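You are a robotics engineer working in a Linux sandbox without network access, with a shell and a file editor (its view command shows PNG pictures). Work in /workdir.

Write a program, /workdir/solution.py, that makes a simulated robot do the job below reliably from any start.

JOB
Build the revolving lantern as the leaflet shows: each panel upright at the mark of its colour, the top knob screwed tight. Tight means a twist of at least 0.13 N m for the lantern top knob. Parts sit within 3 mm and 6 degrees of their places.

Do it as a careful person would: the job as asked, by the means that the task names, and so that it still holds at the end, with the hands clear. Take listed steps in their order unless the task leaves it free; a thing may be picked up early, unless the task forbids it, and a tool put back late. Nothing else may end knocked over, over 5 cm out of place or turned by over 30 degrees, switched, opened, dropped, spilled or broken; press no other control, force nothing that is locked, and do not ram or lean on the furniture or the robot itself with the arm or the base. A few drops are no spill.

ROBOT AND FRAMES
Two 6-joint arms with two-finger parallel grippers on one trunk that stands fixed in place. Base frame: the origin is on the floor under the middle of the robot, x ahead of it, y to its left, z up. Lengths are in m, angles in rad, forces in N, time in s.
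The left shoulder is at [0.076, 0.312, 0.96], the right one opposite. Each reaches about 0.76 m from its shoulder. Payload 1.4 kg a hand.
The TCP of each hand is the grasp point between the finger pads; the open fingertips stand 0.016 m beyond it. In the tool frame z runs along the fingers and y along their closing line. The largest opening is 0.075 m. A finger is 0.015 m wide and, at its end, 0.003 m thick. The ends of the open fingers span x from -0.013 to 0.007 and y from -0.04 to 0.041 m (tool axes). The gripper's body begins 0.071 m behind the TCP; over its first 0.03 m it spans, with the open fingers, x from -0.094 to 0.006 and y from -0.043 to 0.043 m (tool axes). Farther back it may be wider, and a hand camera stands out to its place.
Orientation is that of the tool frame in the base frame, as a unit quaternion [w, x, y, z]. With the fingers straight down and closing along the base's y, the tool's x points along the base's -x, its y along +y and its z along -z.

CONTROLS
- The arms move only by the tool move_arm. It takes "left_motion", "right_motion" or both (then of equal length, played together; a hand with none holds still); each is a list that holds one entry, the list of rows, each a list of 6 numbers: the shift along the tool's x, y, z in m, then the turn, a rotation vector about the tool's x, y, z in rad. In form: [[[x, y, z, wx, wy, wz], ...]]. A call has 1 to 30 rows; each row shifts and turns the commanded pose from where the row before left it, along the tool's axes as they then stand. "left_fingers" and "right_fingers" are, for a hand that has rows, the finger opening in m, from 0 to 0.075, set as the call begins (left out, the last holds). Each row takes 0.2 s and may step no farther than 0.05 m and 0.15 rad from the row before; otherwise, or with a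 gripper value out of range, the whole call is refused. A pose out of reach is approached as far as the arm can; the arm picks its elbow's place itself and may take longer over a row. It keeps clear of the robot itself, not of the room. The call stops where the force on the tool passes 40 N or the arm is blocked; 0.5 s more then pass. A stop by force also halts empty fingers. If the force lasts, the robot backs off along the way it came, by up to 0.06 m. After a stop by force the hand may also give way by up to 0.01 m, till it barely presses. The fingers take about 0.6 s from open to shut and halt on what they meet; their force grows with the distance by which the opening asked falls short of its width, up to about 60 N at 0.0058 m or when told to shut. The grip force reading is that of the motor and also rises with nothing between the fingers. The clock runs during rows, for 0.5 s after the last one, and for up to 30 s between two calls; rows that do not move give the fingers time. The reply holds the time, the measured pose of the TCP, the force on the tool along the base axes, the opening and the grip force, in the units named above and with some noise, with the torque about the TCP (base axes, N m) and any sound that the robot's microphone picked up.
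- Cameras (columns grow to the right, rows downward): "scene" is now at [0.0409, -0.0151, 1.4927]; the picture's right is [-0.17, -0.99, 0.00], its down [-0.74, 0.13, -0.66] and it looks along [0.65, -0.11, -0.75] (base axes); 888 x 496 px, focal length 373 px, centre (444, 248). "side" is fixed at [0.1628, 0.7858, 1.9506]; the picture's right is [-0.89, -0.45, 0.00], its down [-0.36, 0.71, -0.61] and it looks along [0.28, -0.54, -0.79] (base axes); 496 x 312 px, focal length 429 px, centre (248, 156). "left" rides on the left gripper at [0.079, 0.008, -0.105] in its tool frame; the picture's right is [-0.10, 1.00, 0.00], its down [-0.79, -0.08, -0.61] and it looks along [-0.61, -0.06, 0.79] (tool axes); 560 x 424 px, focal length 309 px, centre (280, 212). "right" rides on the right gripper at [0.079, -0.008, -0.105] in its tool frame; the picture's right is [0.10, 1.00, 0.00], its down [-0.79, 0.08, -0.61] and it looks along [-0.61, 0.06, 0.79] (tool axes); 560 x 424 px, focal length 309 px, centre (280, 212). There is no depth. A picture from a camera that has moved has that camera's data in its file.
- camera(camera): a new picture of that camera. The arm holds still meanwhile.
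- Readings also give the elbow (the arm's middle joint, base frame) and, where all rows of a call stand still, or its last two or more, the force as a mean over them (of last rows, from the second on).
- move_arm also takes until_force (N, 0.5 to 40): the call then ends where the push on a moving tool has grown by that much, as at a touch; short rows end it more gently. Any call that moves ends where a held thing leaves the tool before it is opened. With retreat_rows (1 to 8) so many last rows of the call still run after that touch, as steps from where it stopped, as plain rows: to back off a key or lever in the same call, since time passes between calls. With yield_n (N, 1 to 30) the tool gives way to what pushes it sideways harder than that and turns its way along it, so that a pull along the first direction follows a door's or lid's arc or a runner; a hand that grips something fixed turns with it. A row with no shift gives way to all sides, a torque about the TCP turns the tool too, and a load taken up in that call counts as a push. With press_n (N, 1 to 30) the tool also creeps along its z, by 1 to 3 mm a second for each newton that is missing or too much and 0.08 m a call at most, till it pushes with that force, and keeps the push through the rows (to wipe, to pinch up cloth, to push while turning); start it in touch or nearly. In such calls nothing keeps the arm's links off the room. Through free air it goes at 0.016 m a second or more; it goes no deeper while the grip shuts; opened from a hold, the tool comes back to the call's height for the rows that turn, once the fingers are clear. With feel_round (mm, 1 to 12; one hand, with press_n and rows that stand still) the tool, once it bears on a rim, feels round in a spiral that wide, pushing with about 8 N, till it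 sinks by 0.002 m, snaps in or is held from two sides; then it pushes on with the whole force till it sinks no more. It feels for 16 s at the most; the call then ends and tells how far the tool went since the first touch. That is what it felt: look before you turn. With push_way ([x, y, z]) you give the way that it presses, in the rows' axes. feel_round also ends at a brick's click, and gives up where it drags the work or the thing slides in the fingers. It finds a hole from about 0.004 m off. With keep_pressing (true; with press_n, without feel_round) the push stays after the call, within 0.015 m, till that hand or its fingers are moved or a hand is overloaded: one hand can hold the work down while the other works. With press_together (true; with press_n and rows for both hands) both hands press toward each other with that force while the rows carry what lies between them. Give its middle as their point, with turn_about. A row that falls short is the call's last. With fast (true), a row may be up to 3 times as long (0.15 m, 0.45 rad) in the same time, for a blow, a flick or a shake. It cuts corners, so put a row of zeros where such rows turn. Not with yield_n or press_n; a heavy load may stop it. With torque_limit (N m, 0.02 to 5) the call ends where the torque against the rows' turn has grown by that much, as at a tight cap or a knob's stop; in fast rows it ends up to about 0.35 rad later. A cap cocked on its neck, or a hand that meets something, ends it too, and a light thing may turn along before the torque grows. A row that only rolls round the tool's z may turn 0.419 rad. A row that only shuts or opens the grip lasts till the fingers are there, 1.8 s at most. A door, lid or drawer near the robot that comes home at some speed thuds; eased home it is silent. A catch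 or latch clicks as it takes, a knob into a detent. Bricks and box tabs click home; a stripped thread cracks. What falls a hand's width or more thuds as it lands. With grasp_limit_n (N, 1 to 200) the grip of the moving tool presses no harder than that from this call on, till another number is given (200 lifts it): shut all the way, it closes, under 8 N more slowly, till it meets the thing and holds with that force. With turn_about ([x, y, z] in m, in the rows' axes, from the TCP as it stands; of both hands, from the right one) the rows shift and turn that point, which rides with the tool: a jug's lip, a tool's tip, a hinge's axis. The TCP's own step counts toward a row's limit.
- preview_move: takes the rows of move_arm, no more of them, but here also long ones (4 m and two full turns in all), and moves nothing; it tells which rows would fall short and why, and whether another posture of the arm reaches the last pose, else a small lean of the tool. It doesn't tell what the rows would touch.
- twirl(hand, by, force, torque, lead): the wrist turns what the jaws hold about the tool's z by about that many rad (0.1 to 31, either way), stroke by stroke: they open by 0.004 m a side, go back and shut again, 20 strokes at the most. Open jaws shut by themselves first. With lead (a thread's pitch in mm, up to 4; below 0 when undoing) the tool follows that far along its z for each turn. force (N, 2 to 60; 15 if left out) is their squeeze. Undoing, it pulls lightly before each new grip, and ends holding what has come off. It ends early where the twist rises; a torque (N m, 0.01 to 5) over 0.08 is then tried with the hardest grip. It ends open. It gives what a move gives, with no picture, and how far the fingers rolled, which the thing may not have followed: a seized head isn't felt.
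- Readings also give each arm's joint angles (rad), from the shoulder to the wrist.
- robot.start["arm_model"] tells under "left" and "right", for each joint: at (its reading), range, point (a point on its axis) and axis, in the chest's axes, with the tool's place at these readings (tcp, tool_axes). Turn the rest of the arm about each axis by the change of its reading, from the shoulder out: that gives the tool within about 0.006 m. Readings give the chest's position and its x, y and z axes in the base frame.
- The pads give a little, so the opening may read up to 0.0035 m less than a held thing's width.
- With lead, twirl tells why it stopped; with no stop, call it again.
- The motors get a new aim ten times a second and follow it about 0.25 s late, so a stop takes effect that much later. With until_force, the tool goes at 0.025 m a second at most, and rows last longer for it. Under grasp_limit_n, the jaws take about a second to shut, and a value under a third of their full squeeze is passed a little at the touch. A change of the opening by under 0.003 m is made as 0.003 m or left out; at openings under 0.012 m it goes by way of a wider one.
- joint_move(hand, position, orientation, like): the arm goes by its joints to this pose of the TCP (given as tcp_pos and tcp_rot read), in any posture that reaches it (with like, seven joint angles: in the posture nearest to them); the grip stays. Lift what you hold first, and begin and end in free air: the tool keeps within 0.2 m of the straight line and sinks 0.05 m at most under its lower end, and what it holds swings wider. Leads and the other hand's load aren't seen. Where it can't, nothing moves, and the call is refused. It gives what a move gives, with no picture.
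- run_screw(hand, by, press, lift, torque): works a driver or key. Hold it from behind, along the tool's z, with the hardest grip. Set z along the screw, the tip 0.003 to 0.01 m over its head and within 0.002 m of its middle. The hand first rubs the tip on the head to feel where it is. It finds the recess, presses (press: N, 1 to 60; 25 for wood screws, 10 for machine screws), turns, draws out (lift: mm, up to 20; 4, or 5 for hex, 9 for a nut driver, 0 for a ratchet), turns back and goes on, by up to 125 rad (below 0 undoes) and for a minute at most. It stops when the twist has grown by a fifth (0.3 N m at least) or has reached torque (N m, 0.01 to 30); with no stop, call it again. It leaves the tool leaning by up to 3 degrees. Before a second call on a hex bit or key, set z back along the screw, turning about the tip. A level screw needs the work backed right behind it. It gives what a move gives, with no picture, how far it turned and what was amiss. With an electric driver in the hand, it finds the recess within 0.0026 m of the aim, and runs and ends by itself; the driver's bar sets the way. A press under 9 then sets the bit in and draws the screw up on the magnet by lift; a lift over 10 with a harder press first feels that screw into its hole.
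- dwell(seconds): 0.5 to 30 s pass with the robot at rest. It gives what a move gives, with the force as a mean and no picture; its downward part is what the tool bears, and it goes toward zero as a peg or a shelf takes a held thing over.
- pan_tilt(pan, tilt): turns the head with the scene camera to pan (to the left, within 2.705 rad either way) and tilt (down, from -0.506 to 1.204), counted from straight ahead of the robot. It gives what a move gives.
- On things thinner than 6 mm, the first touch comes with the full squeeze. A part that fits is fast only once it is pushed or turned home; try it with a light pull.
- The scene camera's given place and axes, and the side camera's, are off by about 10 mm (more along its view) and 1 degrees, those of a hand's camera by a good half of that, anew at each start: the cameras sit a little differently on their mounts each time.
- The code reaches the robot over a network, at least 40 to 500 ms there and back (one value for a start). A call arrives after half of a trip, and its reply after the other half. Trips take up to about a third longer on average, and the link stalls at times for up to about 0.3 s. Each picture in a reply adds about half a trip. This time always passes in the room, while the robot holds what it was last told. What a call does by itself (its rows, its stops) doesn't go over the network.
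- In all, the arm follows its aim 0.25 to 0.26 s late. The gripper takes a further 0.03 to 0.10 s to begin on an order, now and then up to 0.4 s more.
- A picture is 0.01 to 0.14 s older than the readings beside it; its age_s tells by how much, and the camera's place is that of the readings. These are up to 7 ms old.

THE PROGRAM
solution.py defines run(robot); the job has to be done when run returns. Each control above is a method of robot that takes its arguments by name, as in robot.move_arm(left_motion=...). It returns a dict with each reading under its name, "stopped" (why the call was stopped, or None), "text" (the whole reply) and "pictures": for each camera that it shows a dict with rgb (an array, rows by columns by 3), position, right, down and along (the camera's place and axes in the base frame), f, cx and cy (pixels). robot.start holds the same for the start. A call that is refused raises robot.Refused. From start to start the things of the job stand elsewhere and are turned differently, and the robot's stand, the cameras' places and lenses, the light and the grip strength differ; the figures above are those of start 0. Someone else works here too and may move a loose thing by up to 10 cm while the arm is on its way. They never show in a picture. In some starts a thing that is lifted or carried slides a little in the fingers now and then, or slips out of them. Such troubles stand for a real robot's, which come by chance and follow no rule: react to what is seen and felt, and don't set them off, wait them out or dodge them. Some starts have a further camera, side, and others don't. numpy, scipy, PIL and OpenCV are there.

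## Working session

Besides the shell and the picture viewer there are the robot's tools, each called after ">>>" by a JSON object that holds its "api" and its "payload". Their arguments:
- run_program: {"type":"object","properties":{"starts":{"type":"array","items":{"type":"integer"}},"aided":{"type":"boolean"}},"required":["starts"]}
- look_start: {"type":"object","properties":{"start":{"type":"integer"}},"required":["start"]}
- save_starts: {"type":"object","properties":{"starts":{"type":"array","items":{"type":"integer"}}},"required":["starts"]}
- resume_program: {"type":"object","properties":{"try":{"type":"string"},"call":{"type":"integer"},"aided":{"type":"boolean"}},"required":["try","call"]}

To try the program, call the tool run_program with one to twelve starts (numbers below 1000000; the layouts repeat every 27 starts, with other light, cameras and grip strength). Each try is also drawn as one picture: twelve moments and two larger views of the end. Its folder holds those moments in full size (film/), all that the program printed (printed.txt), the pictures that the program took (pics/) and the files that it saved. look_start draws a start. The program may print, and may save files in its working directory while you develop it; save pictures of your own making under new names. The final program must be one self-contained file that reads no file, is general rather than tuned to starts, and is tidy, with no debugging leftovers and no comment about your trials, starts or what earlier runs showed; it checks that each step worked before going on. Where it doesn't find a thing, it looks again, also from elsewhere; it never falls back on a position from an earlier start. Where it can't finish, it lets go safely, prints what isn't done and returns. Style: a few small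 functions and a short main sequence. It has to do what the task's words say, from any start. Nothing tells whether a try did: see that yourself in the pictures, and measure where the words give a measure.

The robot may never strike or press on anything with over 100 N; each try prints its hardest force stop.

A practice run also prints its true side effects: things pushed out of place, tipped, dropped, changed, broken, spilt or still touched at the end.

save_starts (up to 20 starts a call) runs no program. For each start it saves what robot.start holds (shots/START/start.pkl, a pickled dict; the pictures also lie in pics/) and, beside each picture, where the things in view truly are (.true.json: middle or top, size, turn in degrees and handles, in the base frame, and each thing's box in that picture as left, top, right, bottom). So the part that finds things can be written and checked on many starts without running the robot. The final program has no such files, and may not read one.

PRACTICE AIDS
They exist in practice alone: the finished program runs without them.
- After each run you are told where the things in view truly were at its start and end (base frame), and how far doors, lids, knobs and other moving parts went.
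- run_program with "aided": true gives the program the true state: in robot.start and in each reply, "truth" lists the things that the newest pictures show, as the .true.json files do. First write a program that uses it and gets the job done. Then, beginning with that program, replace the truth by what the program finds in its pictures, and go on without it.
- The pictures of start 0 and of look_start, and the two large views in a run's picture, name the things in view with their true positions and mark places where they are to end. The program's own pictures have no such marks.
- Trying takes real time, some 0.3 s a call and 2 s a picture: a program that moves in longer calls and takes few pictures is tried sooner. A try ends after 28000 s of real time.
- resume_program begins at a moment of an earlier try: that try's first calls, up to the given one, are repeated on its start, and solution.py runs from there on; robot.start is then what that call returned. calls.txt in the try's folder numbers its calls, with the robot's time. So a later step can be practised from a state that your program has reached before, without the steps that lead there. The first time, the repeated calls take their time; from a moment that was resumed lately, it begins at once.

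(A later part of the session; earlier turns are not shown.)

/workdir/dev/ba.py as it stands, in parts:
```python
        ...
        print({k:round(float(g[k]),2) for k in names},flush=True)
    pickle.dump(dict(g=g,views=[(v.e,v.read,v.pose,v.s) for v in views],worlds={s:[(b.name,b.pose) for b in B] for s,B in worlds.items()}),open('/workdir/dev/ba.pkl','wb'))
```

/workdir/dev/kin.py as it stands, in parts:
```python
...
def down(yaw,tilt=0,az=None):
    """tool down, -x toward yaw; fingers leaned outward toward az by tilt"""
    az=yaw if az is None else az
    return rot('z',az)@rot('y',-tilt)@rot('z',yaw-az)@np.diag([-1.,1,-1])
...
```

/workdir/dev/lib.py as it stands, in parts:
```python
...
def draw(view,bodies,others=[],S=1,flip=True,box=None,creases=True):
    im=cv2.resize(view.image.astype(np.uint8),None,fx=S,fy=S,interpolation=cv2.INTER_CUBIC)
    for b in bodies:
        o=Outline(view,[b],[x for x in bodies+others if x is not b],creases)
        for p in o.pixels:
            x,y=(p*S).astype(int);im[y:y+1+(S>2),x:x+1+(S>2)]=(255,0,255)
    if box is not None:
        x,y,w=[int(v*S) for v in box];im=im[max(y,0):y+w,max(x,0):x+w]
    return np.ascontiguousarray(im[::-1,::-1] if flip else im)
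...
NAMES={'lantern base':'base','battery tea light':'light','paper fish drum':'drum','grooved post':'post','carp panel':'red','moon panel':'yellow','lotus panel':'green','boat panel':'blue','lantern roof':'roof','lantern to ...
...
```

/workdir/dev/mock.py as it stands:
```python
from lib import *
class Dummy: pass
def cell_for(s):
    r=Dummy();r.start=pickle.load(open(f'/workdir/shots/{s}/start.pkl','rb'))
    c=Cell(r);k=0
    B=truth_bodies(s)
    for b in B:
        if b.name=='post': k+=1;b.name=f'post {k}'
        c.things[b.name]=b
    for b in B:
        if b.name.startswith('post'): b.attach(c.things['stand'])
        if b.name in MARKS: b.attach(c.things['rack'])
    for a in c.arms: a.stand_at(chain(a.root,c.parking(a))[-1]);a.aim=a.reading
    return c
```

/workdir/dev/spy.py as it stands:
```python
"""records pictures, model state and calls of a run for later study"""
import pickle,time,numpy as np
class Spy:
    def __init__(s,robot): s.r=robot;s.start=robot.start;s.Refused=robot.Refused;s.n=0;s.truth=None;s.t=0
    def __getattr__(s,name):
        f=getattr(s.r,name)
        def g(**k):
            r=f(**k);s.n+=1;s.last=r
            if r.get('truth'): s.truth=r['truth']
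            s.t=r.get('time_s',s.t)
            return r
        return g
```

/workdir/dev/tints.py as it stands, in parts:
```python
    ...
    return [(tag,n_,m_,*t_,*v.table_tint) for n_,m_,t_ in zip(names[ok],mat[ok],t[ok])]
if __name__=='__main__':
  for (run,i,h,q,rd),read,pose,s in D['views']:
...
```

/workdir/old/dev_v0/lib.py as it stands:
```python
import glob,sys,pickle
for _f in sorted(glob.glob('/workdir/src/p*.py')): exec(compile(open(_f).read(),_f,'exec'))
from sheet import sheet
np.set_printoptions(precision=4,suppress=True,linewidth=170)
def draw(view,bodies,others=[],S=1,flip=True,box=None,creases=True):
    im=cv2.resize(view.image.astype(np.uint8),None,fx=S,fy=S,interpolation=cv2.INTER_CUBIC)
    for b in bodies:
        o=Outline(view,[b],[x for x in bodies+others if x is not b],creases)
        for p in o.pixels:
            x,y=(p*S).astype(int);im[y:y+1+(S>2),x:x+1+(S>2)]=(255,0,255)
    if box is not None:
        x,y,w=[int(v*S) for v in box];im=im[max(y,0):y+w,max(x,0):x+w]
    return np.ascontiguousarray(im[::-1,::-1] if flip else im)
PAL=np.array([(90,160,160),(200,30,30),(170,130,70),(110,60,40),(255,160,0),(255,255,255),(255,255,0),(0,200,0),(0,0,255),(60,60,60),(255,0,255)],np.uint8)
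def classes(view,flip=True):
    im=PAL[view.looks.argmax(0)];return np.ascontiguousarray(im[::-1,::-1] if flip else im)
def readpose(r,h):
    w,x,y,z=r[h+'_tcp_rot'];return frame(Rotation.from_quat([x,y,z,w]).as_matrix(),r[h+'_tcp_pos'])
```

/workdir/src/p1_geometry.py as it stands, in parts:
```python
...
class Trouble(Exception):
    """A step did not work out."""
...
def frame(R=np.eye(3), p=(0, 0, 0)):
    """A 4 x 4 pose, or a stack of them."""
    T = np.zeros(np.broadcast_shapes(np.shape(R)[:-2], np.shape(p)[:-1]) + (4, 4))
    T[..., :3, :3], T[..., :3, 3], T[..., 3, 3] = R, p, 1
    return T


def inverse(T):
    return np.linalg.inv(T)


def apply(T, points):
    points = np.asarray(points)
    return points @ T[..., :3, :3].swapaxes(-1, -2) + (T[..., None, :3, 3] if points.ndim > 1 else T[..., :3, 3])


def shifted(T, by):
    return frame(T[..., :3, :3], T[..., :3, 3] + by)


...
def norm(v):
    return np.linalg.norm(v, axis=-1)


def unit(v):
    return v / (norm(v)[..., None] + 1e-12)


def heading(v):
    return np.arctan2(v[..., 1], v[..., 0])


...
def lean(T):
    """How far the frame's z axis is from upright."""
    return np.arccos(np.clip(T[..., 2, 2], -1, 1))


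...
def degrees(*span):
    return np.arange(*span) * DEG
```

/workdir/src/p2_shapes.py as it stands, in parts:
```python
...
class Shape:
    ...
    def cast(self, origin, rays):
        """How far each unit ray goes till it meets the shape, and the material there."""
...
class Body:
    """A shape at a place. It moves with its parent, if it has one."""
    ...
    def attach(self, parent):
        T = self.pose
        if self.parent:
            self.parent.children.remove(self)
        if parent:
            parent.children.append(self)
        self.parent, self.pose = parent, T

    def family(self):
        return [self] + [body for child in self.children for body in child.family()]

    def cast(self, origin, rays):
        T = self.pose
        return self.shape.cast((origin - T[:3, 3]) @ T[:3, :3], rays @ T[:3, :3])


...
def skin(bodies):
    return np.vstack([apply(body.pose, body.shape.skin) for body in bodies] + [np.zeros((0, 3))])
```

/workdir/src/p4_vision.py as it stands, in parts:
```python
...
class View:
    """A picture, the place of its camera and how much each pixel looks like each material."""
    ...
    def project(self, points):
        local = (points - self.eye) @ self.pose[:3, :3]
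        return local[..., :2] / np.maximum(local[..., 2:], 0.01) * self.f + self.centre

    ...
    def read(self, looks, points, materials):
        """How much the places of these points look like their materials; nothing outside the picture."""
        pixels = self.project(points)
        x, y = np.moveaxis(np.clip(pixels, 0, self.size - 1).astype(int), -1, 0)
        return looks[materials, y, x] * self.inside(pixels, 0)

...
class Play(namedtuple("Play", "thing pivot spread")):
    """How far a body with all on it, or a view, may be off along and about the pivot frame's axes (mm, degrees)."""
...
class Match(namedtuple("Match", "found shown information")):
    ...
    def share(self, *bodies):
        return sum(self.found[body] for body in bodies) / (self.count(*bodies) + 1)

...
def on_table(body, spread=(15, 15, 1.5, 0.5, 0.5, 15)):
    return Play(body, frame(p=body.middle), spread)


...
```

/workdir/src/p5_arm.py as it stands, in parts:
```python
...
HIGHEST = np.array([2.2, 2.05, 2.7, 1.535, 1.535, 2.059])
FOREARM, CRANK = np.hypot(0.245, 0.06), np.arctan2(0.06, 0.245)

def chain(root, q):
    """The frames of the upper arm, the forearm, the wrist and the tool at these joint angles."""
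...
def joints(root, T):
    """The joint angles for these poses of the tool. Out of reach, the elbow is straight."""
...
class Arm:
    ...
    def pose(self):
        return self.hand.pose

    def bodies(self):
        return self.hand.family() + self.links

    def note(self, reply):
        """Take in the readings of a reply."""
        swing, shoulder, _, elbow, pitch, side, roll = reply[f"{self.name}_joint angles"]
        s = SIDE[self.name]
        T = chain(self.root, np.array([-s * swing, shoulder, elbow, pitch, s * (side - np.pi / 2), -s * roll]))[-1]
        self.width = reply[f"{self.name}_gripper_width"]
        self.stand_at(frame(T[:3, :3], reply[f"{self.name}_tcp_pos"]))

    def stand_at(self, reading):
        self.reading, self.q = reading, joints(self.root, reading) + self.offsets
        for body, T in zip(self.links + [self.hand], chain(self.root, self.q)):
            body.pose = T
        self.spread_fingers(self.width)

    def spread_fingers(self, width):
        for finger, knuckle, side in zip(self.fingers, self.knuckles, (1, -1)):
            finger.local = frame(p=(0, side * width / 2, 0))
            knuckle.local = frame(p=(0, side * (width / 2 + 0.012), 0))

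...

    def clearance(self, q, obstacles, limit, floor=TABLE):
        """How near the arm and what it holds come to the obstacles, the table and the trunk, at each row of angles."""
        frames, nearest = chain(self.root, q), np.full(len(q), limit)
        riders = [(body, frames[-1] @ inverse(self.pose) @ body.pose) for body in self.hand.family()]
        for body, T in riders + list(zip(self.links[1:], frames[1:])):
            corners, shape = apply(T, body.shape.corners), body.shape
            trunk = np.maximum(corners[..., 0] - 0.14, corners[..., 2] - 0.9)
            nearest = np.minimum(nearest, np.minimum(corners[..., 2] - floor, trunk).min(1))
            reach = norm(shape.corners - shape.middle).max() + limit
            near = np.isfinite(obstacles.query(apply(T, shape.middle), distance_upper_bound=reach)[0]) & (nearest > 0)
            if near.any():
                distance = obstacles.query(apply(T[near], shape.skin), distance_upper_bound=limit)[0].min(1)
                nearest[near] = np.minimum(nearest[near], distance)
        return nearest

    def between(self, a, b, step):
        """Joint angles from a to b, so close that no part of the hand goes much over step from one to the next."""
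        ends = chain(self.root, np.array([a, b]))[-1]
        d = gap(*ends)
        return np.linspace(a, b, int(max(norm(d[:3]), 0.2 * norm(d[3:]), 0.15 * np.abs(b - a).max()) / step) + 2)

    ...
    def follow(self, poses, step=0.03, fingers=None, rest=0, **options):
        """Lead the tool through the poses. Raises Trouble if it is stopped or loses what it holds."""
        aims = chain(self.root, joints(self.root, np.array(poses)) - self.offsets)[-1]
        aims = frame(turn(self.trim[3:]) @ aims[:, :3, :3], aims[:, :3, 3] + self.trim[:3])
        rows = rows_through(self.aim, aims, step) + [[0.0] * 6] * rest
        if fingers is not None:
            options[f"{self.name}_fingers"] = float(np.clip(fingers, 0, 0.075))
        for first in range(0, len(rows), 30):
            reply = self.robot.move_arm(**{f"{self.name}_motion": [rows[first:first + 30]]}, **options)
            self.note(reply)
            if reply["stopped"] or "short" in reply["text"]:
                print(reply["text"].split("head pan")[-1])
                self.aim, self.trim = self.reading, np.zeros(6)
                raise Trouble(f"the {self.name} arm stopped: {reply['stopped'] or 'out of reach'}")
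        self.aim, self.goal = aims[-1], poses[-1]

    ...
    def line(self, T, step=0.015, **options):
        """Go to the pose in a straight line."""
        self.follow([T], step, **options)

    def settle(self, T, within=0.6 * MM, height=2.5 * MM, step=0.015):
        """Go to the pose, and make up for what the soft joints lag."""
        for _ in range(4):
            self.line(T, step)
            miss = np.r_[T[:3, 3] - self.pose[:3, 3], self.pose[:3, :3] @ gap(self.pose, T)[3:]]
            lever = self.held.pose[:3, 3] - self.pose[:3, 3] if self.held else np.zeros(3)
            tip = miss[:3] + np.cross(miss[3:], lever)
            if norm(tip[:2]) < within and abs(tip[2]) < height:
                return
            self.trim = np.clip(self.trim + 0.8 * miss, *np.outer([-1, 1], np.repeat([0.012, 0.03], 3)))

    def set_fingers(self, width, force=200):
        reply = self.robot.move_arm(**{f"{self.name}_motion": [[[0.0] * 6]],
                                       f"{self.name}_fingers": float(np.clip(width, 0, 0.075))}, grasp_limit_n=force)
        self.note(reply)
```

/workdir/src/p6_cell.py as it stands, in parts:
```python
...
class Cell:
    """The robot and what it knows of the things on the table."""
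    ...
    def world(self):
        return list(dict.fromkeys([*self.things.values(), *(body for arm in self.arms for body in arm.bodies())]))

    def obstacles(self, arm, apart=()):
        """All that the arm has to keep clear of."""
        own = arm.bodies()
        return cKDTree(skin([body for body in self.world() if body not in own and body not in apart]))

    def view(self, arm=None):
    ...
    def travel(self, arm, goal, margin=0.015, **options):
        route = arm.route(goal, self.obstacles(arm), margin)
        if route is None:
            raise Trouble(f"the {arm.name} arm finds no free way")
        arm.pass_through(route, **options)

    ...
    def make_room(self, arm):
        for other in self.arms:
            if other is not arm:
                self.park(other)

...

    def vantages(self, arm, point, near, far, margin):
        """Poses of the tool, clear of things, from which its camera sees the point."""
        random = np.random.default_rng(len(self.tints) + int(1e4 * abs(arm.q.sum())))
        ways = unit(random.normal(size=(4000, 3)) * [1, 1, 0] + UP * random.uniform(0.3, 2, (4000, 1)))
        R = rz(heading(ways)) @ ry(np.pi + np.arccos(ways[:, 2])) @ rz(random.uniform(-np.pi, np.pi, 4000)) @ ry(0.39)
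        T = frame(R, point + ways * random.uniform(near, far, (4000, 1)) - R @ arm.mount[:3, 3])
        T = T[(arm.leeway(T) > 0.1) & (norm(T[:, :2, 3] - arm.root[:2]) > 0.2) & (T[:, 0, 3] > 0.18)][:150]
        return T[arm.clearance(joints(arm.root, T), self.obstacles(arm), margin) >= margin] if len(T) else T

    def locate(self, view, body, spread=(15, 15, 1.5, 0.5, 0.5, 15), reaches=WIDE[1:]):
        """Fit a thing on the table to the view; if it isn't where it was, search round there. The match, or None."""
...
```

```bash
cd /workdir; python3 - <<'E'
p='src/p5_arm.py';s=open(p).read()
a=s.index('    def clearance(');b=s.index('    def between(')
s=s[:a]+'''    def clearance(self, q, obstacles, limit, slack=0.0):
        """How near the arm and what it holds come to the obstacles, the table and the trunk, at each row of angles.

        The fingers count as so much farther off as slack tells.
        """
        frames, nearest = chain(self.root, q), np.full(len(q), limit)
        riders = [(body, frames[-1] @ inverse(self.pose) @ body.pose) for body in self.hand.family()]
        for body, T in riders + list(zip(self.links[1:], frames[1:])):
            corners, shape, bonus = apply(T, body.shape.corners), body.shape, slack * (body in self.fingers)
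            trunk = np.maximum(corners[..., 0] - 0.14, corners[..., 2] - 0.9)
            nearest = np.minimum(nearest, np.minimum(corners[..., 2] - TABLE, trunk).min(1) + bonus)
            reach = norm(shape.corners - shape.middle).max() + limit
            near = np.isfinite(obstacles.query(apply(T, shape.middle), distance_upper_bound=reach)[0]) & (nearest > 0)
            if near.any():
                distance = obstacles.query(apply(T[near], shape.skin), distance_upper_bound=limit)[0].min(1)
                nearest[near] = np.minimum(nearest[near], distance + bonus)
        return nearest

    def skin_at(self, T):
        """Points on the arm and what it holds, if the tool were at this pose."""
        now = self.reading
        self.stand_at(chain(self.root, joints(self.root, T) - self.offsets)[-1])
        points = skin(self.bodies())
        self.stand_at(now)
        return points

'''+s[b:]
s=s.replace('''    def settle(self, T, within=0.6 * MM, height=2.5 * MM, step=0.015):
        """Go to the pose, and make up for what the soft joints lag."""
        for _ in range(4):''','''    def settle(self, T, within=0.6 * MM, height=2.5 * MM, step=0.015):
        """Go to the pose, and make up for what the soft joints lag."""
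        for _ in range(5):''')
s=s.replace("self.aim, self.goal = aims[-1], poses[-1]","self.aim = aims[-1]")
open(p,'w').write(s)

p='src/p6_cell.py';s=open(p).read()
s=s.replace('''    def obstacles(self, arm, apart=()):
        """All that the arm has to keep clear of."""
        own = arm.bodies()
        return cKDTree(skin([body for body in self.world() if body not in own and body not in apart]))
''','''    def obstacles(self, arm, *more):
        """All that the arm has to keep clear of."""
        own = arm.bodies()
        return cKDTree(np.vstack([skin([body for body in self.world() if body not in own]), *more]))
''')
s=s.replace("def vantages(self, arm, point, near, far, margin):","def vantages(self, arm, point, near, far, margin, *more):")
s=s.replace("self.obstacles(arm), margin) >= margin] if len(T) else T","self.obstacles(arm, *more), margin) >= margin] if len(T) else T")
open(p,'w').write(s)
E
cat > src/p7_handling.py <<'E'
# ---------------------------------------------------------------- taking and putting

# How a part is held: at which points, how wide it is there, how far beyond the TCP the point lies (all in mm),
# after how many degrees round its axis it offers the same sides again, and the grip's force.
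Grip = namedtuple("Grip", "points width depth period force")
GRIPS = {
    "base": Grip([(0, 0, 168)], 5.8, 4, 15, 200),
    "light": Grip([(0, 0, 14)], 30, 11, 15, 25),
    "drum": Grip([(0, 0, 63.5)], 15.8, 9, 15, 30),
    "post": Grip([(0, 0, z) for z in (105, 117, 127)], 18, 2, 90, 200),
    "panel": Grip([(x, 0, 111) for x in (0, -15, 15, -30, 30)], 4.1, 3, 180, 200),
    "roof": Grip([(0, 0, 20)], 23.8, 9, 15, 200),
    "knob": Grip([(0, 0, 9)], 25.2, 10, 15, 200),
}
BACK = frame(p=(0, 0, -0.06))
Plan = namedtuple("Plan", "arm part grasp goal lift drop")


def kind(part):
    return "panel" if part.name in MARKS else part.name.split()[0]


def grasps(part):
    """Poses of the tool, in the part's frame, with the closing line level and the fingers at various slants."""
    grip, T = GRIPS[kind(part)], part.pose
    lines = rz(degrees(0, 360, grip.period))[:, :, 1] @ T[:3, :3].T
    R = rz(heading(lines[np.abs(lines[:, 2]) < 0.2]) - np.pi / 2)[:, None] @ ry(np.pi - degrees(-35, 51, 5))
    points = apply(T, np.array(grip.points) * MM)
    return (inverse(T) @ frame(R, points[:, None, None] - R[..., 2] * grip.depth * MM)).reshape(-1, 4, 4)


def stations(T, rise):
    """The tool's poses at a place, on the way back along the fingers and on the way straight up."""
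    return np.stack([T, T @ frame(p=BACK[:3, 3] / 2), T @ BACK, shifted(T, rise / 2 * UP), shifted(T, rise * UP)], -3)


def slant(T):
    """How far the fingers are from pointing straight down."""
    return np.pi - lean(T)


def options(cell, part, goals, lift, drop):
    """The arms, grasps and goals for a part that are in reach, the easiest first."""
    held, found = grasps(part), []
    for arm in cell.arms:
        leeway = arm.leeway(stations(part.pose @ held, lift)).min(-1)
        near = held[leeway > 0.01]
        if len(near):
            put = goals[:, None] @ near
            leeway = np.minimum(leeway[leeway > 0.01], arm.leeway(stations(put, drop)).min(-1))
            cost = 0.15 / (np.clip(leeway, 0, 0.5) + 0.1) + 0.3 * slant(put)
            found += [(cost[i, j], arm, near[j], goals[i]) for i, j in np.argwhere(leeway > 0.01)]
    return [option[1:] for option in sorted(found, key=lambda option: option[0])]


def plan_move(cell, part, goals, lift, drop):
    """A way to take the part and put it at one of the goals that is in reach and clear of things, or None."""
    width, known = GRIPS[kind(part)].width * MM, {}
    others = cKDTree(skin([body for body in cell.things.values() if body not in part.family()]))
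    own = cKDTree(skin(part.family()))

    def room(arm, T, rise, opening, obstacles, slack):
        key = arm, opening, obstacles, (T.round(3) + 0.0).tobytes()
        if key not in known:
            arm.spread_fingers(opening)
            q = joints(arm.root, stations(T, rise))
            known[key] = arm.clearance(q[:1], obstacles, 0.01, slack)[0]
            if known[key] >= 0.006:
                known[key] = arm.clearance(q[:5 if rise else 3], obstacles, 0.01, slack).min()
            arm.spread_fingers(arm.width)
        return known[key]

    reachable = options(cell, part, goals, lift, drop)
    for margin in (0.01, 0.006):
        for arm, grasp, goal in reachable:
            if (room(arm, goal @ grasp, drop, width + 0.008, others, 0.005) >= margin
                    and room(arm, part.pose @ grasp, 0, width + 0.022, others, 0.004) >= margin
                    and room(arm, part.pose @ grasp, 0, width + 0.022, own, 0.008) >= margin):
                return Plan(arm, part, grasp, goal, lift, drop)
    return None


def pick(cell, plan):
    """Look at the part from close by and, if it is where the plan has it, take it. True if it is held."""
    arm, part, grip = plan.arm, plan.part, GRIPS[kind(plan.part)]
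    cell.make_room(arm)
    planned = part.pose @ plan.grasp
    cell.travel(arm, planned @ BACK, fingers=grip.width * MM + 0.022, rest=1)
    view = cell.view(arm)
    if not cell.locate(view, part.parent or part):
        raise Trouble(f"the {part.name} is not to be seen where it was")
    if part.parent:
        fit([view], [Play(part, part.pose, (0.7, 0.7, 0.3, 2, 2, 1))], cell.world(), (8, 4, 2))
    change = gap(planned, part.pose @ plan.grasp)
    print(" pick", part.name, arm.name, "tilt", round(slant(planned) / DEG), "change", show(change), round(cell.share, 2))
    cell.debug(view, f"pick {part.name}")
    if norm(change[:3]) > 0.012 or norm(change[3:]) > 10 * DEG:
        return False
    arm.settle(part.pose @ plan.grasp, 1.2 * MM, 1.2 * MM)
    arm.set_fingers(0, grip.force)
    if not -3.5 * MM < arm.width - grip.width * MM < 2 * MM or arm.width < 0.5 * MM:
        let_go(arm, 0.022)
        raise Trouble(f"the fingers missed the {part.name}")
    part.attach(arm.hand)
    part.local = shifted(inverse(plan.grasp), (part.local @ plan.grasp)[:3, 3] * [1, 0, 1])
    arm.held = part
    arm.line(shifted(arm.pose, (plan.lift + 0.003) * UP), 0.008)
    return True


def let_go(arm, extra=0.008, parent=None):
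    """Open the fingers and draw the hand back along them."""
    arm.set_fingers(arm.width + extra + 0.002)
    if arm.held:
        arm.held.attach(parent)
        arm.held = None
    arm.line(arm.pose @ BACK)


def show(d):
    return (d * np.repeat([1e3, 1 / DEG], 3)).round(1)


# ---------------------------------------------------------------- fitting a part to the lantern

class Fitting:
    """One hand leads a part down onto its seat in the lantern while the other hand's camera watches."""

    def __init__(self, cell, plan):
        self.cell, self.arm, self.part, self.base = cell, plan.arm, plan.part, cell.things["base"]
        self.watcher, = (arm for arm in cell.arms if arm is not plan.arm)
        self.seat = inverse(self.base.pose) @ plan.goal

    def tool(self, height, aside=(0, 0)):
        """The tool's pose that holds the part so high over its seat."""
        return self.base.pose @ self.seat @ frame(p=(*aside, height)) @ inverse(self.part.local)

    def miss(self):
        return gap(self.base.pose @ self.seat, self.part.pose)

    def watch(self, height, top):
        """Bring the watcher to where it sees the part's foot at this height, across the other camera's line of sight."""
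        cell, watcher, at = self.cell, self.watcher, self.tool(height)
        foot, corners = at @ self.part.local, self.part.shape.corners
        rim = apply(foot, corners[corners[:, 2] < 3 * MM])
        swept = [self.arm.skin_at(T) for T in stations(self.tool(0), top)]
        poses = cell.vantages(watcher, foot[:3, 3], 0.22, 0.3, 0.035, *swept)
        if not len(poses):
            raise Trouble("there is no place to watch from")
        eyes, hiders = (poses @ watcher.mount)[:, :3, 3], list(cell.things.values())
        hiders += [Body("hand", body.shape, at @ body.local) for body in self.arm.fingers + self.arm.knuckles]
        seen = [(cast(hiders, eye, unit(rim - eye))[0] > norm(rim - eye)).mean() for eye in eyes]
        cost = np.abs(unit(eyes - foot[:3, 3]) @ unit((at @ self.arm.mount)[:3, 3] - foot[:3, 3])) - 2 * np.array(seen)
        cost += 0.8 * unit(eyes - foot[:3, 3])[:, 2] ** 2 + 0.15 * norm(joints(watcher.root, poses) - watcher.q)
        cell.travel(watcher, poses[cost.argmin()], 0.025, fingers=0.075, rest=1)
        if not cell.locate(cell.view(watcher), self.base):
            raise Trouble("the lantern is not to be seen where it was")

    def sight(self, play=None):
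        """See with both cameras where the lantern stands and how the part lies."""
        views = [self.cell.view(self.arm), self.cell.view(self.watcher)]
        plays = [on_table(self.base, (4, 4, 1.5, 0.3, 0.3, 2)), Play(views[1], frame(p=self.base.middle), (3, 3, 3, 0.5, 0.5, 0.5)),
                 play or Play(self.part, self.arm.pose, (3, 0.7, 3, 1, 3, 1.5))]
        before = self.part.local, self.base.pose, views[1].pose
        match = fit(views, plays, self.cell.world(), (14, 7, 3.5, 2, 2))
        print("  sight", round(match.share(self.base), 2), round(match.share(self.part), 2), "slid", show(gap(inverse(before[0]), inverse(self.part.local))),
              "base", show(gap(before[1], self.base.pose))[:3], "miss", show(self.miss()))
        self.cell.debug(views, f"sight {self.part.name}")
        if match.share(self.base) < 0.45:
            raise Trouble("the lantern is not to be seen where it was")
        return match.share(self.part)

    def align(self, height):
        for _ in range(4):
            self.arm.settle(self.tool(height))
            before = self.tool(height) @ self.part.local
            if self.sight() < 0.3:
                raise Trouble(f"the {self.part.name} is not to be seen in the fingers")
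            if norm(self.miss()[:2]) < 1.5 * MM and norm(self.miss()[3:]) < 1.2 * DEG:
                return

    def enter(self, height):
        """Get the part past the rim at this height; where it lands on the rim, lift it and try a little aside."""
        for n in range(14):
            aside = 0.6 * MM * np.sqrt(n) * np.array([np.cos(2.4 * n), np.sin(2.4 * n)])
            if n % 4 == 0:
                self.align(height + 5 * MM)
            self.arm.settle(self.tool(height + 4 * MM, aside), 0.5 * MM, 2 * MM)
            self.arm.line(self.tool(height - 9 * MM, aside), 0.004)
            print("  poke", n, show(self.miss()), round(height * 1e3), self.cell.robot.last[self.arm.name + "_contact_force"])
            if self.miss()[2] < height - 3 * MM:
                return
        raise Trouble(f"the {self.part.name} does not go in")

    def lower(self, height):
        """Lead the part down in short steps, as long as it follows."""
        while self.miss()[2] > height + 8 * MM:
            aim = max(self.miss()[2] - 0.022, height)
            self.arm.line(self.tool(aim), 0.008)
            print("  lower", round(aim * 1e3), show(self.miss()))
            if self.miss()[2] > aim + 8 * MM:
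                raise Trouble(f"the {self.part.name} sticks")
E
cat > dev/harness.py <<'E'
"""dev only: checkpoints, overlays, truth"""
import lib,os
from lib import *
from spy import Spy
def debug(cell,views,label):
    r=cell.robot
    for view in (views if isinstance(views,list) else [views]):
        n=len(r.shots);r.shots.append(label)
        os.makedirs('v',exist_ok=True)
        pickle.dump(dict(label=f'{n} {label} call {r.n}',jpg=cv2.imencode('.png',view.image.astype(np.uint8))[1],f=view.f,pose=view.pose,tint=view.table_tint,truth=r.truth,bodies=[(b.name,b.pose,b.parent.name if b.parent else None) for b in cell.things.values()],arms=[(a.q,a.width,a.mount) for a in cell.arms]),open(f'v/{n:03d}.pkl','wb'))
        open('views.txt','a').write(f'{n} {label} call {r.n}\n')
lib.Cell.debug=debug
def wrap_robot(robot):
    r=Spy(robot);r.shots=[];return r
def save(cell,tag):
    r=cell.robot
    for o in [cell]+cell.arms: o.robot=None
    pickle.dump(cell,open(f'ck_{tag}.pkl','wb'))
    for o in [cell]+cell.arms: o.robot=r
    print(f'== {tag}: call {r.n}, {r.t:.0f} s, cpu {time.process_time():.0f}')
    open('ck.txt','a').write(f'{tag} {r.n}\n')
def load(robot,run,tag):
    cell=pickle.load(open(f'/workdir/runs/{run}/ck_{tag}.pkl','rb'))
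    robot.n=int(dict(l.rsplit(' ',1) for l in open(f'/workdir/runs/{run}/ck.txt'))[tag])
    for o in [cell]+cell.arms: o.robot=robot
    for b in cell.things.values():
        k=b.name.split()[0]
        if k in SHAPES: b.shape=SHAPES[k]
    return cell
def truth(cell,*names):
    base=[t for t in cell.robot.truth or [] if t['name']=='lantern base']
    for t in cell.robot.truth or []:
        if NAMES.get(t['name']) in names and base:
            d=(np.array(t['centre'])-base[0]['centre'])@rz(base[0]['yaw']*DEG)*1e3
            if norm(d[:2])<130: print('  TRUE',NAMES[t['name']],d[:2].round() if t is not base[0] else t['centre'],t['yaw']-base[0]['yaw']*(t is not base[0]),t.get('tilt'),(np.array(t.get('foot_top_z'))*1e3-740).round())
E
cat > dev/tile.py <<'E'
"""python3 tile.py RUN START|- n,n,n [x,y,w]: the program's views with the model drawn in"""
from lib import *
def tile(ims,cols=3,w=600,out='/tmp/a.jpg'):
    ims=[cv2.imread(f) if isinstance(f,str) else f for f in ims]
    ims=[cv2.resize(i,(w,int(i.shape[0]*w/i.shape[1])),interpolation=cv2.INTER_AREA) for i in ims]
    h=max(i.shape[0] for i in ims);ims=[np.pad(i,((0,h-i.shape[0]),(0,0),(0,0))) for i in ims]
    while len(ims)%cols: ims.append(ims[0]*0)
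    cv2.imwrite(out,np.vstack([np.hstack(ims[i:i+cols]) for i in range(0,len(ims),cols)]),[1,90])
def rundir(run,s='-'): return glob.glob(f'/workdir/runs/{int(run):03d}_start'+(s if s!='-' else '*'))[0]
def scene(d,n):
    from mock import cell_for
    k=pickle.load(open(f'{d}/v/{int(n):03d}.pkl','rb'));rgb=cv2.imdecode(k['jpg'],1)
    v=View(dict(rgb=rgb,f=k['f'],cx=rgb.shape[1]/2,cy=rgb.shape[0]/2),k['pose'],k['tint'])
    c=cell_for(0);c.things={n:Body(n,SHAPES[n.split()[0]],T) for n,T,p in k['bodies'] if n.split()[0] in SHAPES}
    for a,(q,w,m) in zip(c.arms,k['arms']): a.width=w;a.mount=m;a.stand_at(chain(a.root,q)[-1])
    for n,T,p in k['bodies']:
        if p in c.things: c.things[n].attach(c.things[p])
    return k,v,c
if __name__=='__main__':
    d=rundir(*sys.argv[1:3]);ims=[]
    for n in sys.argv[3].split(','):
        k,v,c=scene(d,n);S=2;box=None
        if len(sys.argv)>4:
            name,w=sys.argv[4].split(',')[:2];w=int(w);S=max(2,round(600/w));z=float((sys.argv[4].split(',')+[0])[2])
            p=v.project(apply(c.things[name].pose,np.array([0,0,z*MM])));box=(*np.clip(p-w/2,0,v.size-w),w)
        im=draw(v,list(c.things.values()),[b for a in c.arms for b in a.bodies()],S=S,flip=v.size[0]<600,box=box)[...,::-1].copy()
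        cv2.putText(im,k['label'],(5,25),0,0.8,(0,255,255),2);ims.append(im)
    cols=min(len(ims),3) if len(ims)!=4 else 2
    tile(ims,cols,min({1:1120,2:800,3:600}[cols],ims[0].shape[1]))
E
sed -i "s/im\[y:y+1+(S>2),x:x+1+(S>2)\]=/im[y:y+2,x:x+2]=/" dev/lib.py
cat > solution.py <<'E'
import sys;sys.path.insert(0,'/workdir/dev')
from harness import *
def put_in(c,part,seats,lift,clear,gates,push=0.008):
    base=c.things['base']
    while True:
        t=time.time();plan=plan_move(c,part,base.pose@seats,lift,clear+0.02);print(' planned',round(time.time()-t,1))
        if pick(c,plan): break
    f=Fitting(c,plan);arm=plan.arm
    f.watch(gates[0],clear+0.02)
    c.travel(arm,f.tool(clear+0.02),0.012)
    if clear>gates[0]:
        f.align(clear+0.006)
    for g in gates:
        f.enter(g)
    try: f.lower(0.002)
    except Trouble as e: print(e)
    arm.line(f.tool(f.miss()[2]-push-0.004),0.005,rest=1)
    print(' seated?',show(f.miss()),c.robot.last[arm.name+'_contact_force'])
    let_go(arm,parent=base)
    f.sight(Play(part,part.pose,(2,2,4,2,2,2)));truth(c,'base',kind(part),part.name)
    save(c,part.name)
def run(robot):
    robot=wrap_robot(robot)
    c=load(robot,'012_start27','light')
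    put_in(c,c.things['drum'],frame(rz(degrees(0,360,15)),[0,0,0.060]),0.02,0.12,[0.07])
    for k in range(4):
        put_in(c,c.things[f'post {k+1}'],frame(rz(degrees(0,360,90)),rz(k*np.pi/2)@[0.056,0.056,0.010]),0.02,0.012,[0.012])
E
cat > /tmp/t.py <<'E'
import sys;sys.path.insert(0,'/workdir/dev')
from mock import *
c=cell_for(0);base=c.things['base']
def show(part,goals,lift,drop):
    t=time.time();p=plan_move(c,part,goals,lift,drop)
    print(part.name,round(time.time()-t,1),p and (p.arm.name,round(slant(p.goal@p.grasp)/DEG),joints(p.arm.root,p.goal@p.grasp)))
    if p: part.pose=p.goal
    return p
base.pose=frame(rz(-60*DEG),[.4,.04,TABLE])
show(c.things['light'],base.pose@frame(rz(degrees(0,360,15)),[0,-0.026,0.018]),.02,.025)
show(c.things['drum'],base.pose@frame(rz(degrees(0,360,15)),[0,0,0.058]),.02,.142)
for k in range(4): show(c.things[f'post {k+1}'],base.pose@frame(rz(degrees(0,360,90)),rz(k*np.pi/2)@[0.056,0.056,0.010]),0.02,0.032)
for n,k in MARKS.items(): show(c.things[n],base.pose@frame(rz(degrees(90,360,180)+k*np.pi/2),rz(k*np.pi/2)@[0.056,0,0.022]),0.025,0.15)
show(c.things['roof'],base.pose@frame(rz(degrees(0,360,90)),[0,0,0.143]),0.02,0.05)
E
python3 /tmp/t.py
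```

```text
light 1.3 ('right', 10, array([ 0.9629,  0.8603,  1.443 ,  0.8235, -0.1739, -1.6564]))
drum 0.0 ('right', 30, array([ 0.7854,  0.5466,  1.6129,  0.4585, -0.    ,  0.    ]))
post 1 0.0 ('left', 20, array([-0.5781,  0.8341,  1.1313,  0.8623, -0.1552,  0.4445]))
post 2 0.0 ('left', 15, array([-0.4694,  0.5042,  1.6211,  0.7955, -0.1418,  0.562 ]))
post 3 0.0 ('left', 10, array([-0.7493,  0.3955,  1.7815,  0.7977, -0.051 ,  0.2936]))
post 4 0.0 ('left', 15, array([-0.8108,  0.7401,  1.2882,  0.8585, -0.0607,  0.2287]))
yellow 0.0 ('right', 25, array([ 0.686 ,  0.5236,  1.5949,  0.5918, -0.0684,  0.1474]))
green 0.0 None
blue 0.0 ('right', 30, array([ 0.9312,  0.6364,  1.4364,  0.5813, -0.1995,  0.3578]))
red 0.0 None
roof 0.0 ('left', 45, array([-0.7559,  0.1765,  2.0694,  0.1738,  0.342 , -0.3639]))
```

>>> {"api": "resume_program", "payload": {"try": "012_start27", "call": 71, "aided": true}}

```text
start 27: the program crashed; ended at 284 s after 100 calls; force stops 0; side effects: ln post2 is still touched; picture: runs/015_start27/film.png
truly, at the start (base frame, m): lantern base middle [0.485, 0.062, 0.83], turned -62.0 degrees; battery tea light middle [0.353, -0.097, 0.755], turned 109.0 degrees; paper fish drum middle [0.589, -0.144, 0.774], turned -162.0 degrees; grooved post middle [0.438, 0.391, 0.824], turned -72.0 degrees; grooved post middle [0.453, 0.345, 0.824], turned -72.0 degrees; grooved post middle [0.468, 0.3, 0.824], turned -72.0 degrees; grooved post middle [0.482, 0.254, 0.824], turned -72.0 degrees; carp panel middle [0.553, -0.344, 0.805], turned -97.0 degrees; moon panel middle [0.404, -0.325, 0.805], turned -97.0 degrees; lotus panel middle [0.5, -0.337, 0.805], turned -97.0 degrees; boat panel middle [0.454, -0.331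, 0.805], turned -97.0 degrees; lantern roof middle [0.71, 0.321, 0.752], turned -47.0 degrees; lantern top knob middle [0.448, -0.138, 0.753], turned -6.0 degrees; post block middle [0.46, 0.323, 0.752], turned -72.0 degrees; slotted block middle [0.477, -0.334, 0.753], turned -97.0 degrees
truly, at the end (base frame, m): lantern base middle [0.401, 0.044, 0.83], turned -60.0 degrees; battery tea light middle [0.378, 0.03, 0.773], turned -35.0 degrees; paper fish drum middle [0.401, 0.043, 0.836], turned -81.0 degrees; grooved post middle [0.438, 0.391, 0.824], turned -72.0 degrees; grooved post middle [0.453, 0.345, 0.824], turned -72.0 degrees; grooved post middle [0.464, 0.3, 0.84], turned -72.0 degrees; grooved post middle [0.477, 0.023, 0.824], turned -150.0 degrees; carp panel middle [0.553, -0.344, 0.805], turned -97.0 degrees; moon panel middle [0.404, -0.325, 0.805], turned -97.0 degrees; lotus panel middle [0.5, -0.337, 0.805], turned -97.0 degrees; boat panel middle [0.454, -0.331, 0.805], turned -97.0 degrees; lantern roof middle [0.71, 0.321, 0.752], turned -47.0 degrees; lantern top knob middle [0.448, -0.138, 0.753], turned -6.0 degrees; post block middle [0.46, 0.323, 0.752], turned -72.0 degrees; slotted block middle [0.477, -0.334, 0.753], turned -97.0 degrees
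  0.4   0.4   1.2]
  sight 0.93 0.82 slid [0.  0.  0.  0.3 0.  0.6] base [-1.1 -0.2 -0.8] miss [ -1.2  -0.3 126.9  -0.    0.1   0.6]
  sight 0.92 0.83 slid [-0.   0.1  0.   0.2 -0.1  0.2] base [-0.  -0.3  1. ] miss [ 0.4 -0.6 74.1 -0.1 -0.2  0.3]
  poke 0 [ 1.5 -0.5 66.1 -0.1 -0.  -0. ] 70 [0.3, 0.7, 3.8]
  lower 44 [ 1.9 -1.3 65.4 -0.6 -0.5 -0. ]
the drum sticks
 seated? [ 1.7 -1.2 65.7 -0.5 -0.6  0. ] [-2.0, -2.5, 3.4]
  sight 0.68 0.16 slid [-6.8 -7.6  6.6 -4.6  2.9 -0.1] base [1.6 0.7 0. ] miss [-0.6 -0.3 51.6 -5.7  0.2  0. ]
  TRUE base [0.401, 0.044, 0.83] -60.0 0 [  0. 180.]
  TRUE drum [ 1. -1.] -21.0 0 [ 62. 130.]
== drum: call 111, 209 s, cpu 9
 planned 0.0
 pick post 1 left tilt 25 change [ 0.3  0.8  1.3  0.1 -0.3  0.4] 0.93
  sight 0.83 0.97 slid [-0.8  0.  -1.3  0.4  0.6  0.2] base [ 5.5  0.  -0.6] miss [ 0.4  3.8 16.1 -0.3 -0.1  0.2]
  sight 0.83 0.96 slid [-0.2 -0.  -0.1 -0.1  0.2  0.1] base [ 0.4 -0.1 -0.7] miss [-0.8  3.2 14.   0.8 -0.1 -0.2]
  sight 0.83 0.97 slid [-0.  -0.   0.   0.  -0.   0.2] base [-0.5  1.3  0.1] miss [-1.6 -1.1 18.9 -0.  -0.1 -0.3]
  sight 0.82 0.92 slid [-0.  -0.  -0.1 -0.   0.   0. ] base [ 0.2  0.6 -0.4] miss [ 1.  -2.1 19.6 -0.4 -0.1  0. ]
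  poke 0 [-0.1 -0.3  9.4 -0.3 -0.1 -0.1] 12 [8.6, -5.0, 0.2]
  poke 1 [-0.5 -0.2  7.   0.1  0.1  0.1] 12 [-2.3, 1.5, 0.9]
 seated? [-0.8 -0.7 -1.6  0.1  0.1  0. ] [4.4, -2.2, 2.3]
  sight 0.83 0.96 slid [ 0.  -1.3  0.1 -0.2 -0.   0.5] base [-0.8  0.1  2.2] miss [ 0.4 -0.5 -1.8  0.3 -0.1 -0.5]
  TRUE base [0.401, 0.044, 0.83] -60.0 0 [  0. 180.]
  TRUE post [56. 55.] -90.0 0 [ 10. 158.]
== post 1: call 164, 268 s, cpu 14
 planned 0.0
 pick post 2 left tilt 15 change [-0.4  1.7  0.9  0.1 -0.1  0.2] 0.92
Traceback (most recent call last):
  File "solution.py", line 27, in run
    put_in(c,c.things[f'post {k+1}'],frame(rz(degrees(0,360,90)),rz(k*np.pi/2)@[0.056,0.056,0.010]),0.02,0.012,[0.012])
    ~~~~~~^^^^^^^^^^^^^^^^^^^^^^^^^^^^^^^^^^^^^^^^^^^^^^^^^^^^^^^^^^^^^^^^^^^^^^^^^^^^^^^^^^^^^^^^^^^^^^^^^^^^^^^^^^^^^
  File "solution.py", line 9, in put_in
    f.watch(gates[0],clear+0.02)
    ~~~~~~~^^^^^^^^^^^^^^^^^^^^^
  File "/workdir/src/p7_handling.py", line 149, in watch
    raise Trouble("there is no place to watch from")
lib.Trouble: there is no place to watch from
```

```bash
cd /workdir; cp solution.py /tmp/exp2.py; cat > solution.py <<'E'
import sys;sys.path.insert(0,'/workdir/dev')
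from harness import *
def run(robot):
    robot=wrap_robot(robot)
    c=load(robot,'015_start27','drum')
    a=c.arms[0];p=np.array([0.47,0.12,0.92]);c.make_room(a)
    T=frame(rz(heading(p-a.root)+20*DEG)@ry(np.pi-25*DEG),p);c.travel(a,T,fingers=0.02)
    tip=apply(inverse(T),p-0.11*UP);R=rz(heading(p-a.root));q0=joints(a.root,T)
    err=lambda:(apply(a.pose,tip)-apply(T,tip))@R*1e3
    def go(qs,step=0.03,rest=0): a.follow(chain(a.root,np.array(qs))[-1],step,rest=rest)
    up=joints(a.root,shifted(T,0.02*UP))-q0
    side=np.array([0.015,0,0,0,0.015,0.015])
    S={'down':lambda:go([q0+up,q0+up,q0],0.01),
       'down slow':lambda:go([q0+up,q0+up,q0],0.003),
       'down+side':lambda:go([q0+up+side,q0+up+side,q0],0.01),
       'down+side fast':lambda:go([q0+up+side,q0+up+side,q0],0.04),
       'dither':lambda:go([q0+(-1)**(k//2)*0.016*(1-k//2/7)*np.array([.5,1.2,-1,1,.8,.8]) for k in range(14)]+[q0]),
       'dither quick':lambda:go([q0+(-1)**k*0.02*(1-k/12)*np.array([.5,1.2,-1,1,.8,.8]) for k in range(12)]+[q0]),
       'zero rows':lambda:go([q0]),
       }
    for name,f in S.items():
        E=[];Q=[]
        for i in range(9): f();E.append(err());Q.append((a.q-q0)*1e3)
        E=np.array(E);print(name,'mean',E.mean(0).round(1),'sd',E.std(0).round(2),'joint mean',np.mean(Q,0).round(1),'sd',np.std(Q,0).round(1))
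    print(E.T.round(1))
E
```

```text
(no output)
```

>>> {"api": "resume_program", "payload": {"try": "015_start27", "call": 111}}

```text
start 27: the program ran to its end; ended at 365 s after 65 calls; force stops 0; side effects: none; picture: runs/016_start27/film.png
truly, at the start (base frame, m): lantern base middle [0.485, 0.062, 0.83], turned -62.0 degrees; battery tea light middle [0.353, -0.097, 0.755], turned 109.0 degrees; paper fish drum middle [0.589, -0.144, 0.774], turned -162.0 degrees; grooved post middle [0.438, 0.391, 0.824], turned -72.0 degrees; grooved post middle [0.453, 0.345, 0.824], turned -72.0 degrees; grooved post middle [0.468, 0.3, 0.824], turned -72.0 degrees; grooved post middle [0.482, 0.254, 0.824], turned -72.0 degrees; carp panel middle [0.553, -0.344, 0.805], turned -97.0 degrees; moon panel middle [0.404, -0.325, 0.805], turned -97.0 degrees; lotus panel middle [0.5, -0.337, 0.805], turned -97.0 degrees; boat panel middle [0.454, -0.331, 0.805], turned -97.0 degrees; lantern roof middle [0.71, 0.321, 0.752], turned -47.0 degrees; lantern top knob middle [0.448, -0.138, 0.753], turned -6.0 degrees; post block middle [0.46, 0.323, 0.752], turned -72.0 degrees; slotted block middle [0.477, -0.334, 0.753], turned -97.0 degrees
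truly, at the end (base frame, m): lantern base middle [0.401, 0.044, 0.83], turned -60.0 degrees; battery tea light middle [0.378, 0.03, 0.773], turned -35.0 degrees; paper fish drum middle [0.401, 0.043, 0.836], turned -81.0 degrees; grooved post middle [0.438, 0.391, 0.824], turned -72.0 degrees; grooved post middle [0.453, 0.345, 0.824], turned -72.0 degrees; grooved post middle [0.468, 0.3, 0.824], turned -72.0 degrees; grooved post middle [0.482, 0.254, 0.824], turned -72.0 degrees; carp panel middle [0.553, -0.344, 0.805], turned -97.0 degrees; moon panel middle [0.404, -0.325, 0.805], turned -97.0 degrees; lotus panel middle [0.5, -0.337, 0.805], turned -97.0 degrees; boat panel middle [0.454, -0.331, 0.805], turned -97.0 degrees; lantern roof middle [0.71, 0.321, 0.752], turned -47.0 degrees; lantern top knob middle [0.448, -0.138, 0.753], turned -6.0 degrees; post block middle [0.46, 0.323, 0.752], turned -72.0 degrees; lantern leaflet middle [0.863, -0.063, 0.873], turned -91.0 degrees; slotted block middle [0.477, -0.334, 0.753], turned -97.0 degrees
down mean [ 1.2 -1.   2.9] sd [0.9  0.63 0.98] joint mean [ 2.6 -3.2 -6.   4.8 -7.2 -2.3] sd [1.4 2.  4.9 4.3 0.2 0.5]
down slow mean [ 0.4 -0.9  2.2] sd [0.67 0.23 0.76] joint mean [ 2.3 -3.  -4.2  4.9 -6.5 -1.9] sd [1.1 1.3 3.6 2.5 0.9 0.9]
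down+side mean [0.7 2.6 3.2] sd [1.03 0.63 1.15] joint mean [ 5.2 -3.5 -6.7  6.7  0.2  3. ] sd [2.  1.6 5.1 3.8 3.1 1.6]
down+side fast mean [1.2 3.1 4.4] sd [1.49 0.81 1.  ] joint mean [  7.   -1.2 -15.1  13.3  -1.7   5. ] sd [2.2 1.9 5.2 4.1 2.7 3.2]
dither mean [1.  1.  0.3] sd [0.92 0.6  0.71] joint mean [ 3.5  4.  -7.2  3.2 -2.8  1.8] sd [1.3 2.3 5.  3.8 1.8 1.5]
dither quick mean [2.9 0.3 0.2] sd [0.4  0.57 0.64] joint mean [  2.8   8.6 -13.2   2.5  -3.   -0.5] sd [1.2 3.7 6.  4.4 1.6 2.9]
zero rows mean [ 3.4 -1.1  0.5] sd [0. 0. 0.] joint mean [  0.6  13.3 -21.9   9.2  -2.9  -6.1] sd [0. 0. 0. 0. 0. 0.]
[[ 3.4  3.4  3.4  3.4  3.4  3.4  3.4  3.4  3.4]
 [-1.1 -1.1 -1.1 -1.1 -1.1 -1.1 -1.1 -1.1 -1.1]
 [ 0.5  0.5  0.5  0.5  0.5  0.5  0.5  0.5  0.5]]
```

```bash
cd /workdir; python3 - <<'E'
p='src/p5_arm.py';s=open(p).read()
a=s.index('    def settle(');b=s.index('    def set_fingers(')
s=s[:a]+'''    def settle(self, T, within=1 * MM, way=-UP, tries=4):
        """Ease up to the pose along this way, and again, making up for what the soft joints lag, till it is near."""
        for n in range(tries):
            self.follow([shifted(T, -0.009 * way), T], 0.004)
            lever = self.held.pose[:3, 3] - self.pose[:3, 3] if self.held else np.zeros(3)
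            miss = np.r_[T[:3, 3] - self.pose[:3, 3], self.pose[:3, :3] @ gap(self.pose, T)[3:]]
            tip = miss[:3] + np.cross(miss[3:], lever)
            near = norm(tip * [1, 1, 0.6]) < within
            self.trim = np.clip(self.trim + miss * (0.3 if near else 0.9 / (1 + 0.5 * n)), -MOST_TRIM, MOST_TRIM)
            print("    settle", (tip * 1e3).round(1)) if TALK else 0
            if near:
                return

'''+s[b:]
s=s.replace("FOREARM, CRANK =","MOST_TRIM = np.repeat([0.015, 0.03], 3)\nTALK = 0\nFOREARM, CRANK =")
open(p,'w').write(s)
p='src/p7_handling.py';s=open(p).read()
s=s.replace("foot[:3, 3], 0.22, 0.3, 0.035, *swept)","foot[:3, 3], 0.22, 0.4, 0.035, *swept)")
s=s.replace("        cell.travel(watcher, poses[cost.argmin()]","        cost += 4 * norm(eyes - foot[:3, 3])\n        cell.travel(watcher, poses[cost.argmin()]")
s=s.replace("arm.settle(part.pose @ plan.grasp, 1.2 * MM, 1.2 * MM)","""arm.line(part.pose @ plan.grasp @ frame(p=(0, 0, -0.015)))
    arm.settle(part.pose @ plan.grasp, 1.5 * MM, planned[:3, 2])""")
s=s.replace("self.arm.settle(self.tool(height + 4 * MM, aside), 0.5 * MM, 2 * MM)","self.arm.settle(self.tool(height + 4 * MM, aside))")
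s=s.replace("""            self.arm.settle(self.tool(height))
            before = self.tool(height) @ self.part.local
""","""            self.arm.settle(self.tool(height), 1.5 * MM, tries=2)
""")
open(p,'w').write(s)
E
cat > solution.py <<'E'
import sys;sys.path.insert(0,'/workdir/dev')
from harness import *
def hover(c,part,seats,lift,clear,gate):
    base=c.things['base']
    while True:
        plan=plan_move(c,part,base.pose@seats,lift,clear+0.02)
        if pick(c,plan): break
    f=c.f=Fitting(c,plan);arm=plan.arm
    f.watch(gate,clear+0.02)
    c.travel(arm,f.tool(clear+0.02),0.012)
    f.align(clear+0.006)
    save(c,part.name+'_hover');return f
def feel(f,r=4,n=5):
    a=f.arm;t=f.cell.robot.t
    rep=a.robot.move_arm(**{a.name+'_motion':[[[0.0]*6]*3]},press_n=n,feel_round=r,push_way=[*map(float,-a.pose[2,:3])]);a.note(rep);a.aim=a.reading;a.trim=np.zeros(6)
    print('  feel',round(f.cell.robot.t-t,1),show(f.miss()),rep['stopped'],'|',rep['text'].split('head pan')[-1][20:300].replace('\n',' '))
def wiggle(f,h,aside,r):
    a=f.arm;ang=degrees(0,721,60)
    a.follow([f.tool(h,aside+r*min(1,k/3,(12-k)/2)*np.array([np.cos(x),np.sin(x)])) for k,x in enumerate(ang)],0.01)
    print('  wiggle',r,show(f.miss()))
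def run(robot):
    robot=wrap_robot(robot)
    c=load(robot,'012_start27','light')
    f=hover(c,c.things['drum'],frame(rz(degrees(0,360,15)),[0,0,0.062]),0.02,0.118,0.07)
    a=f.arm
    for mode,aside in [('w',(2.5,0)),('w',(0,-3)),('w',(-3,3)),('f',(2.5,0)),('f',(0,-3)),('f',(-3,3))]:
        aside=np.array(aside)*MM
        a.settle(f.tool(0.078,aside));a.line(f.tool(0.056,aside),0.004);print(mode,'poke',show(f.miss()))
        if mode=='w':
            for r in (3,5):
                wiggle(f,0.054,aside,r*MM)
                if f.miss()[2]<0.058: break
        else: feel(f)
        a.line(shifted(a.pose,(0.085-f.miss()[2])*UP),0.008);f.sight()
E
```

```text
(no output)
```

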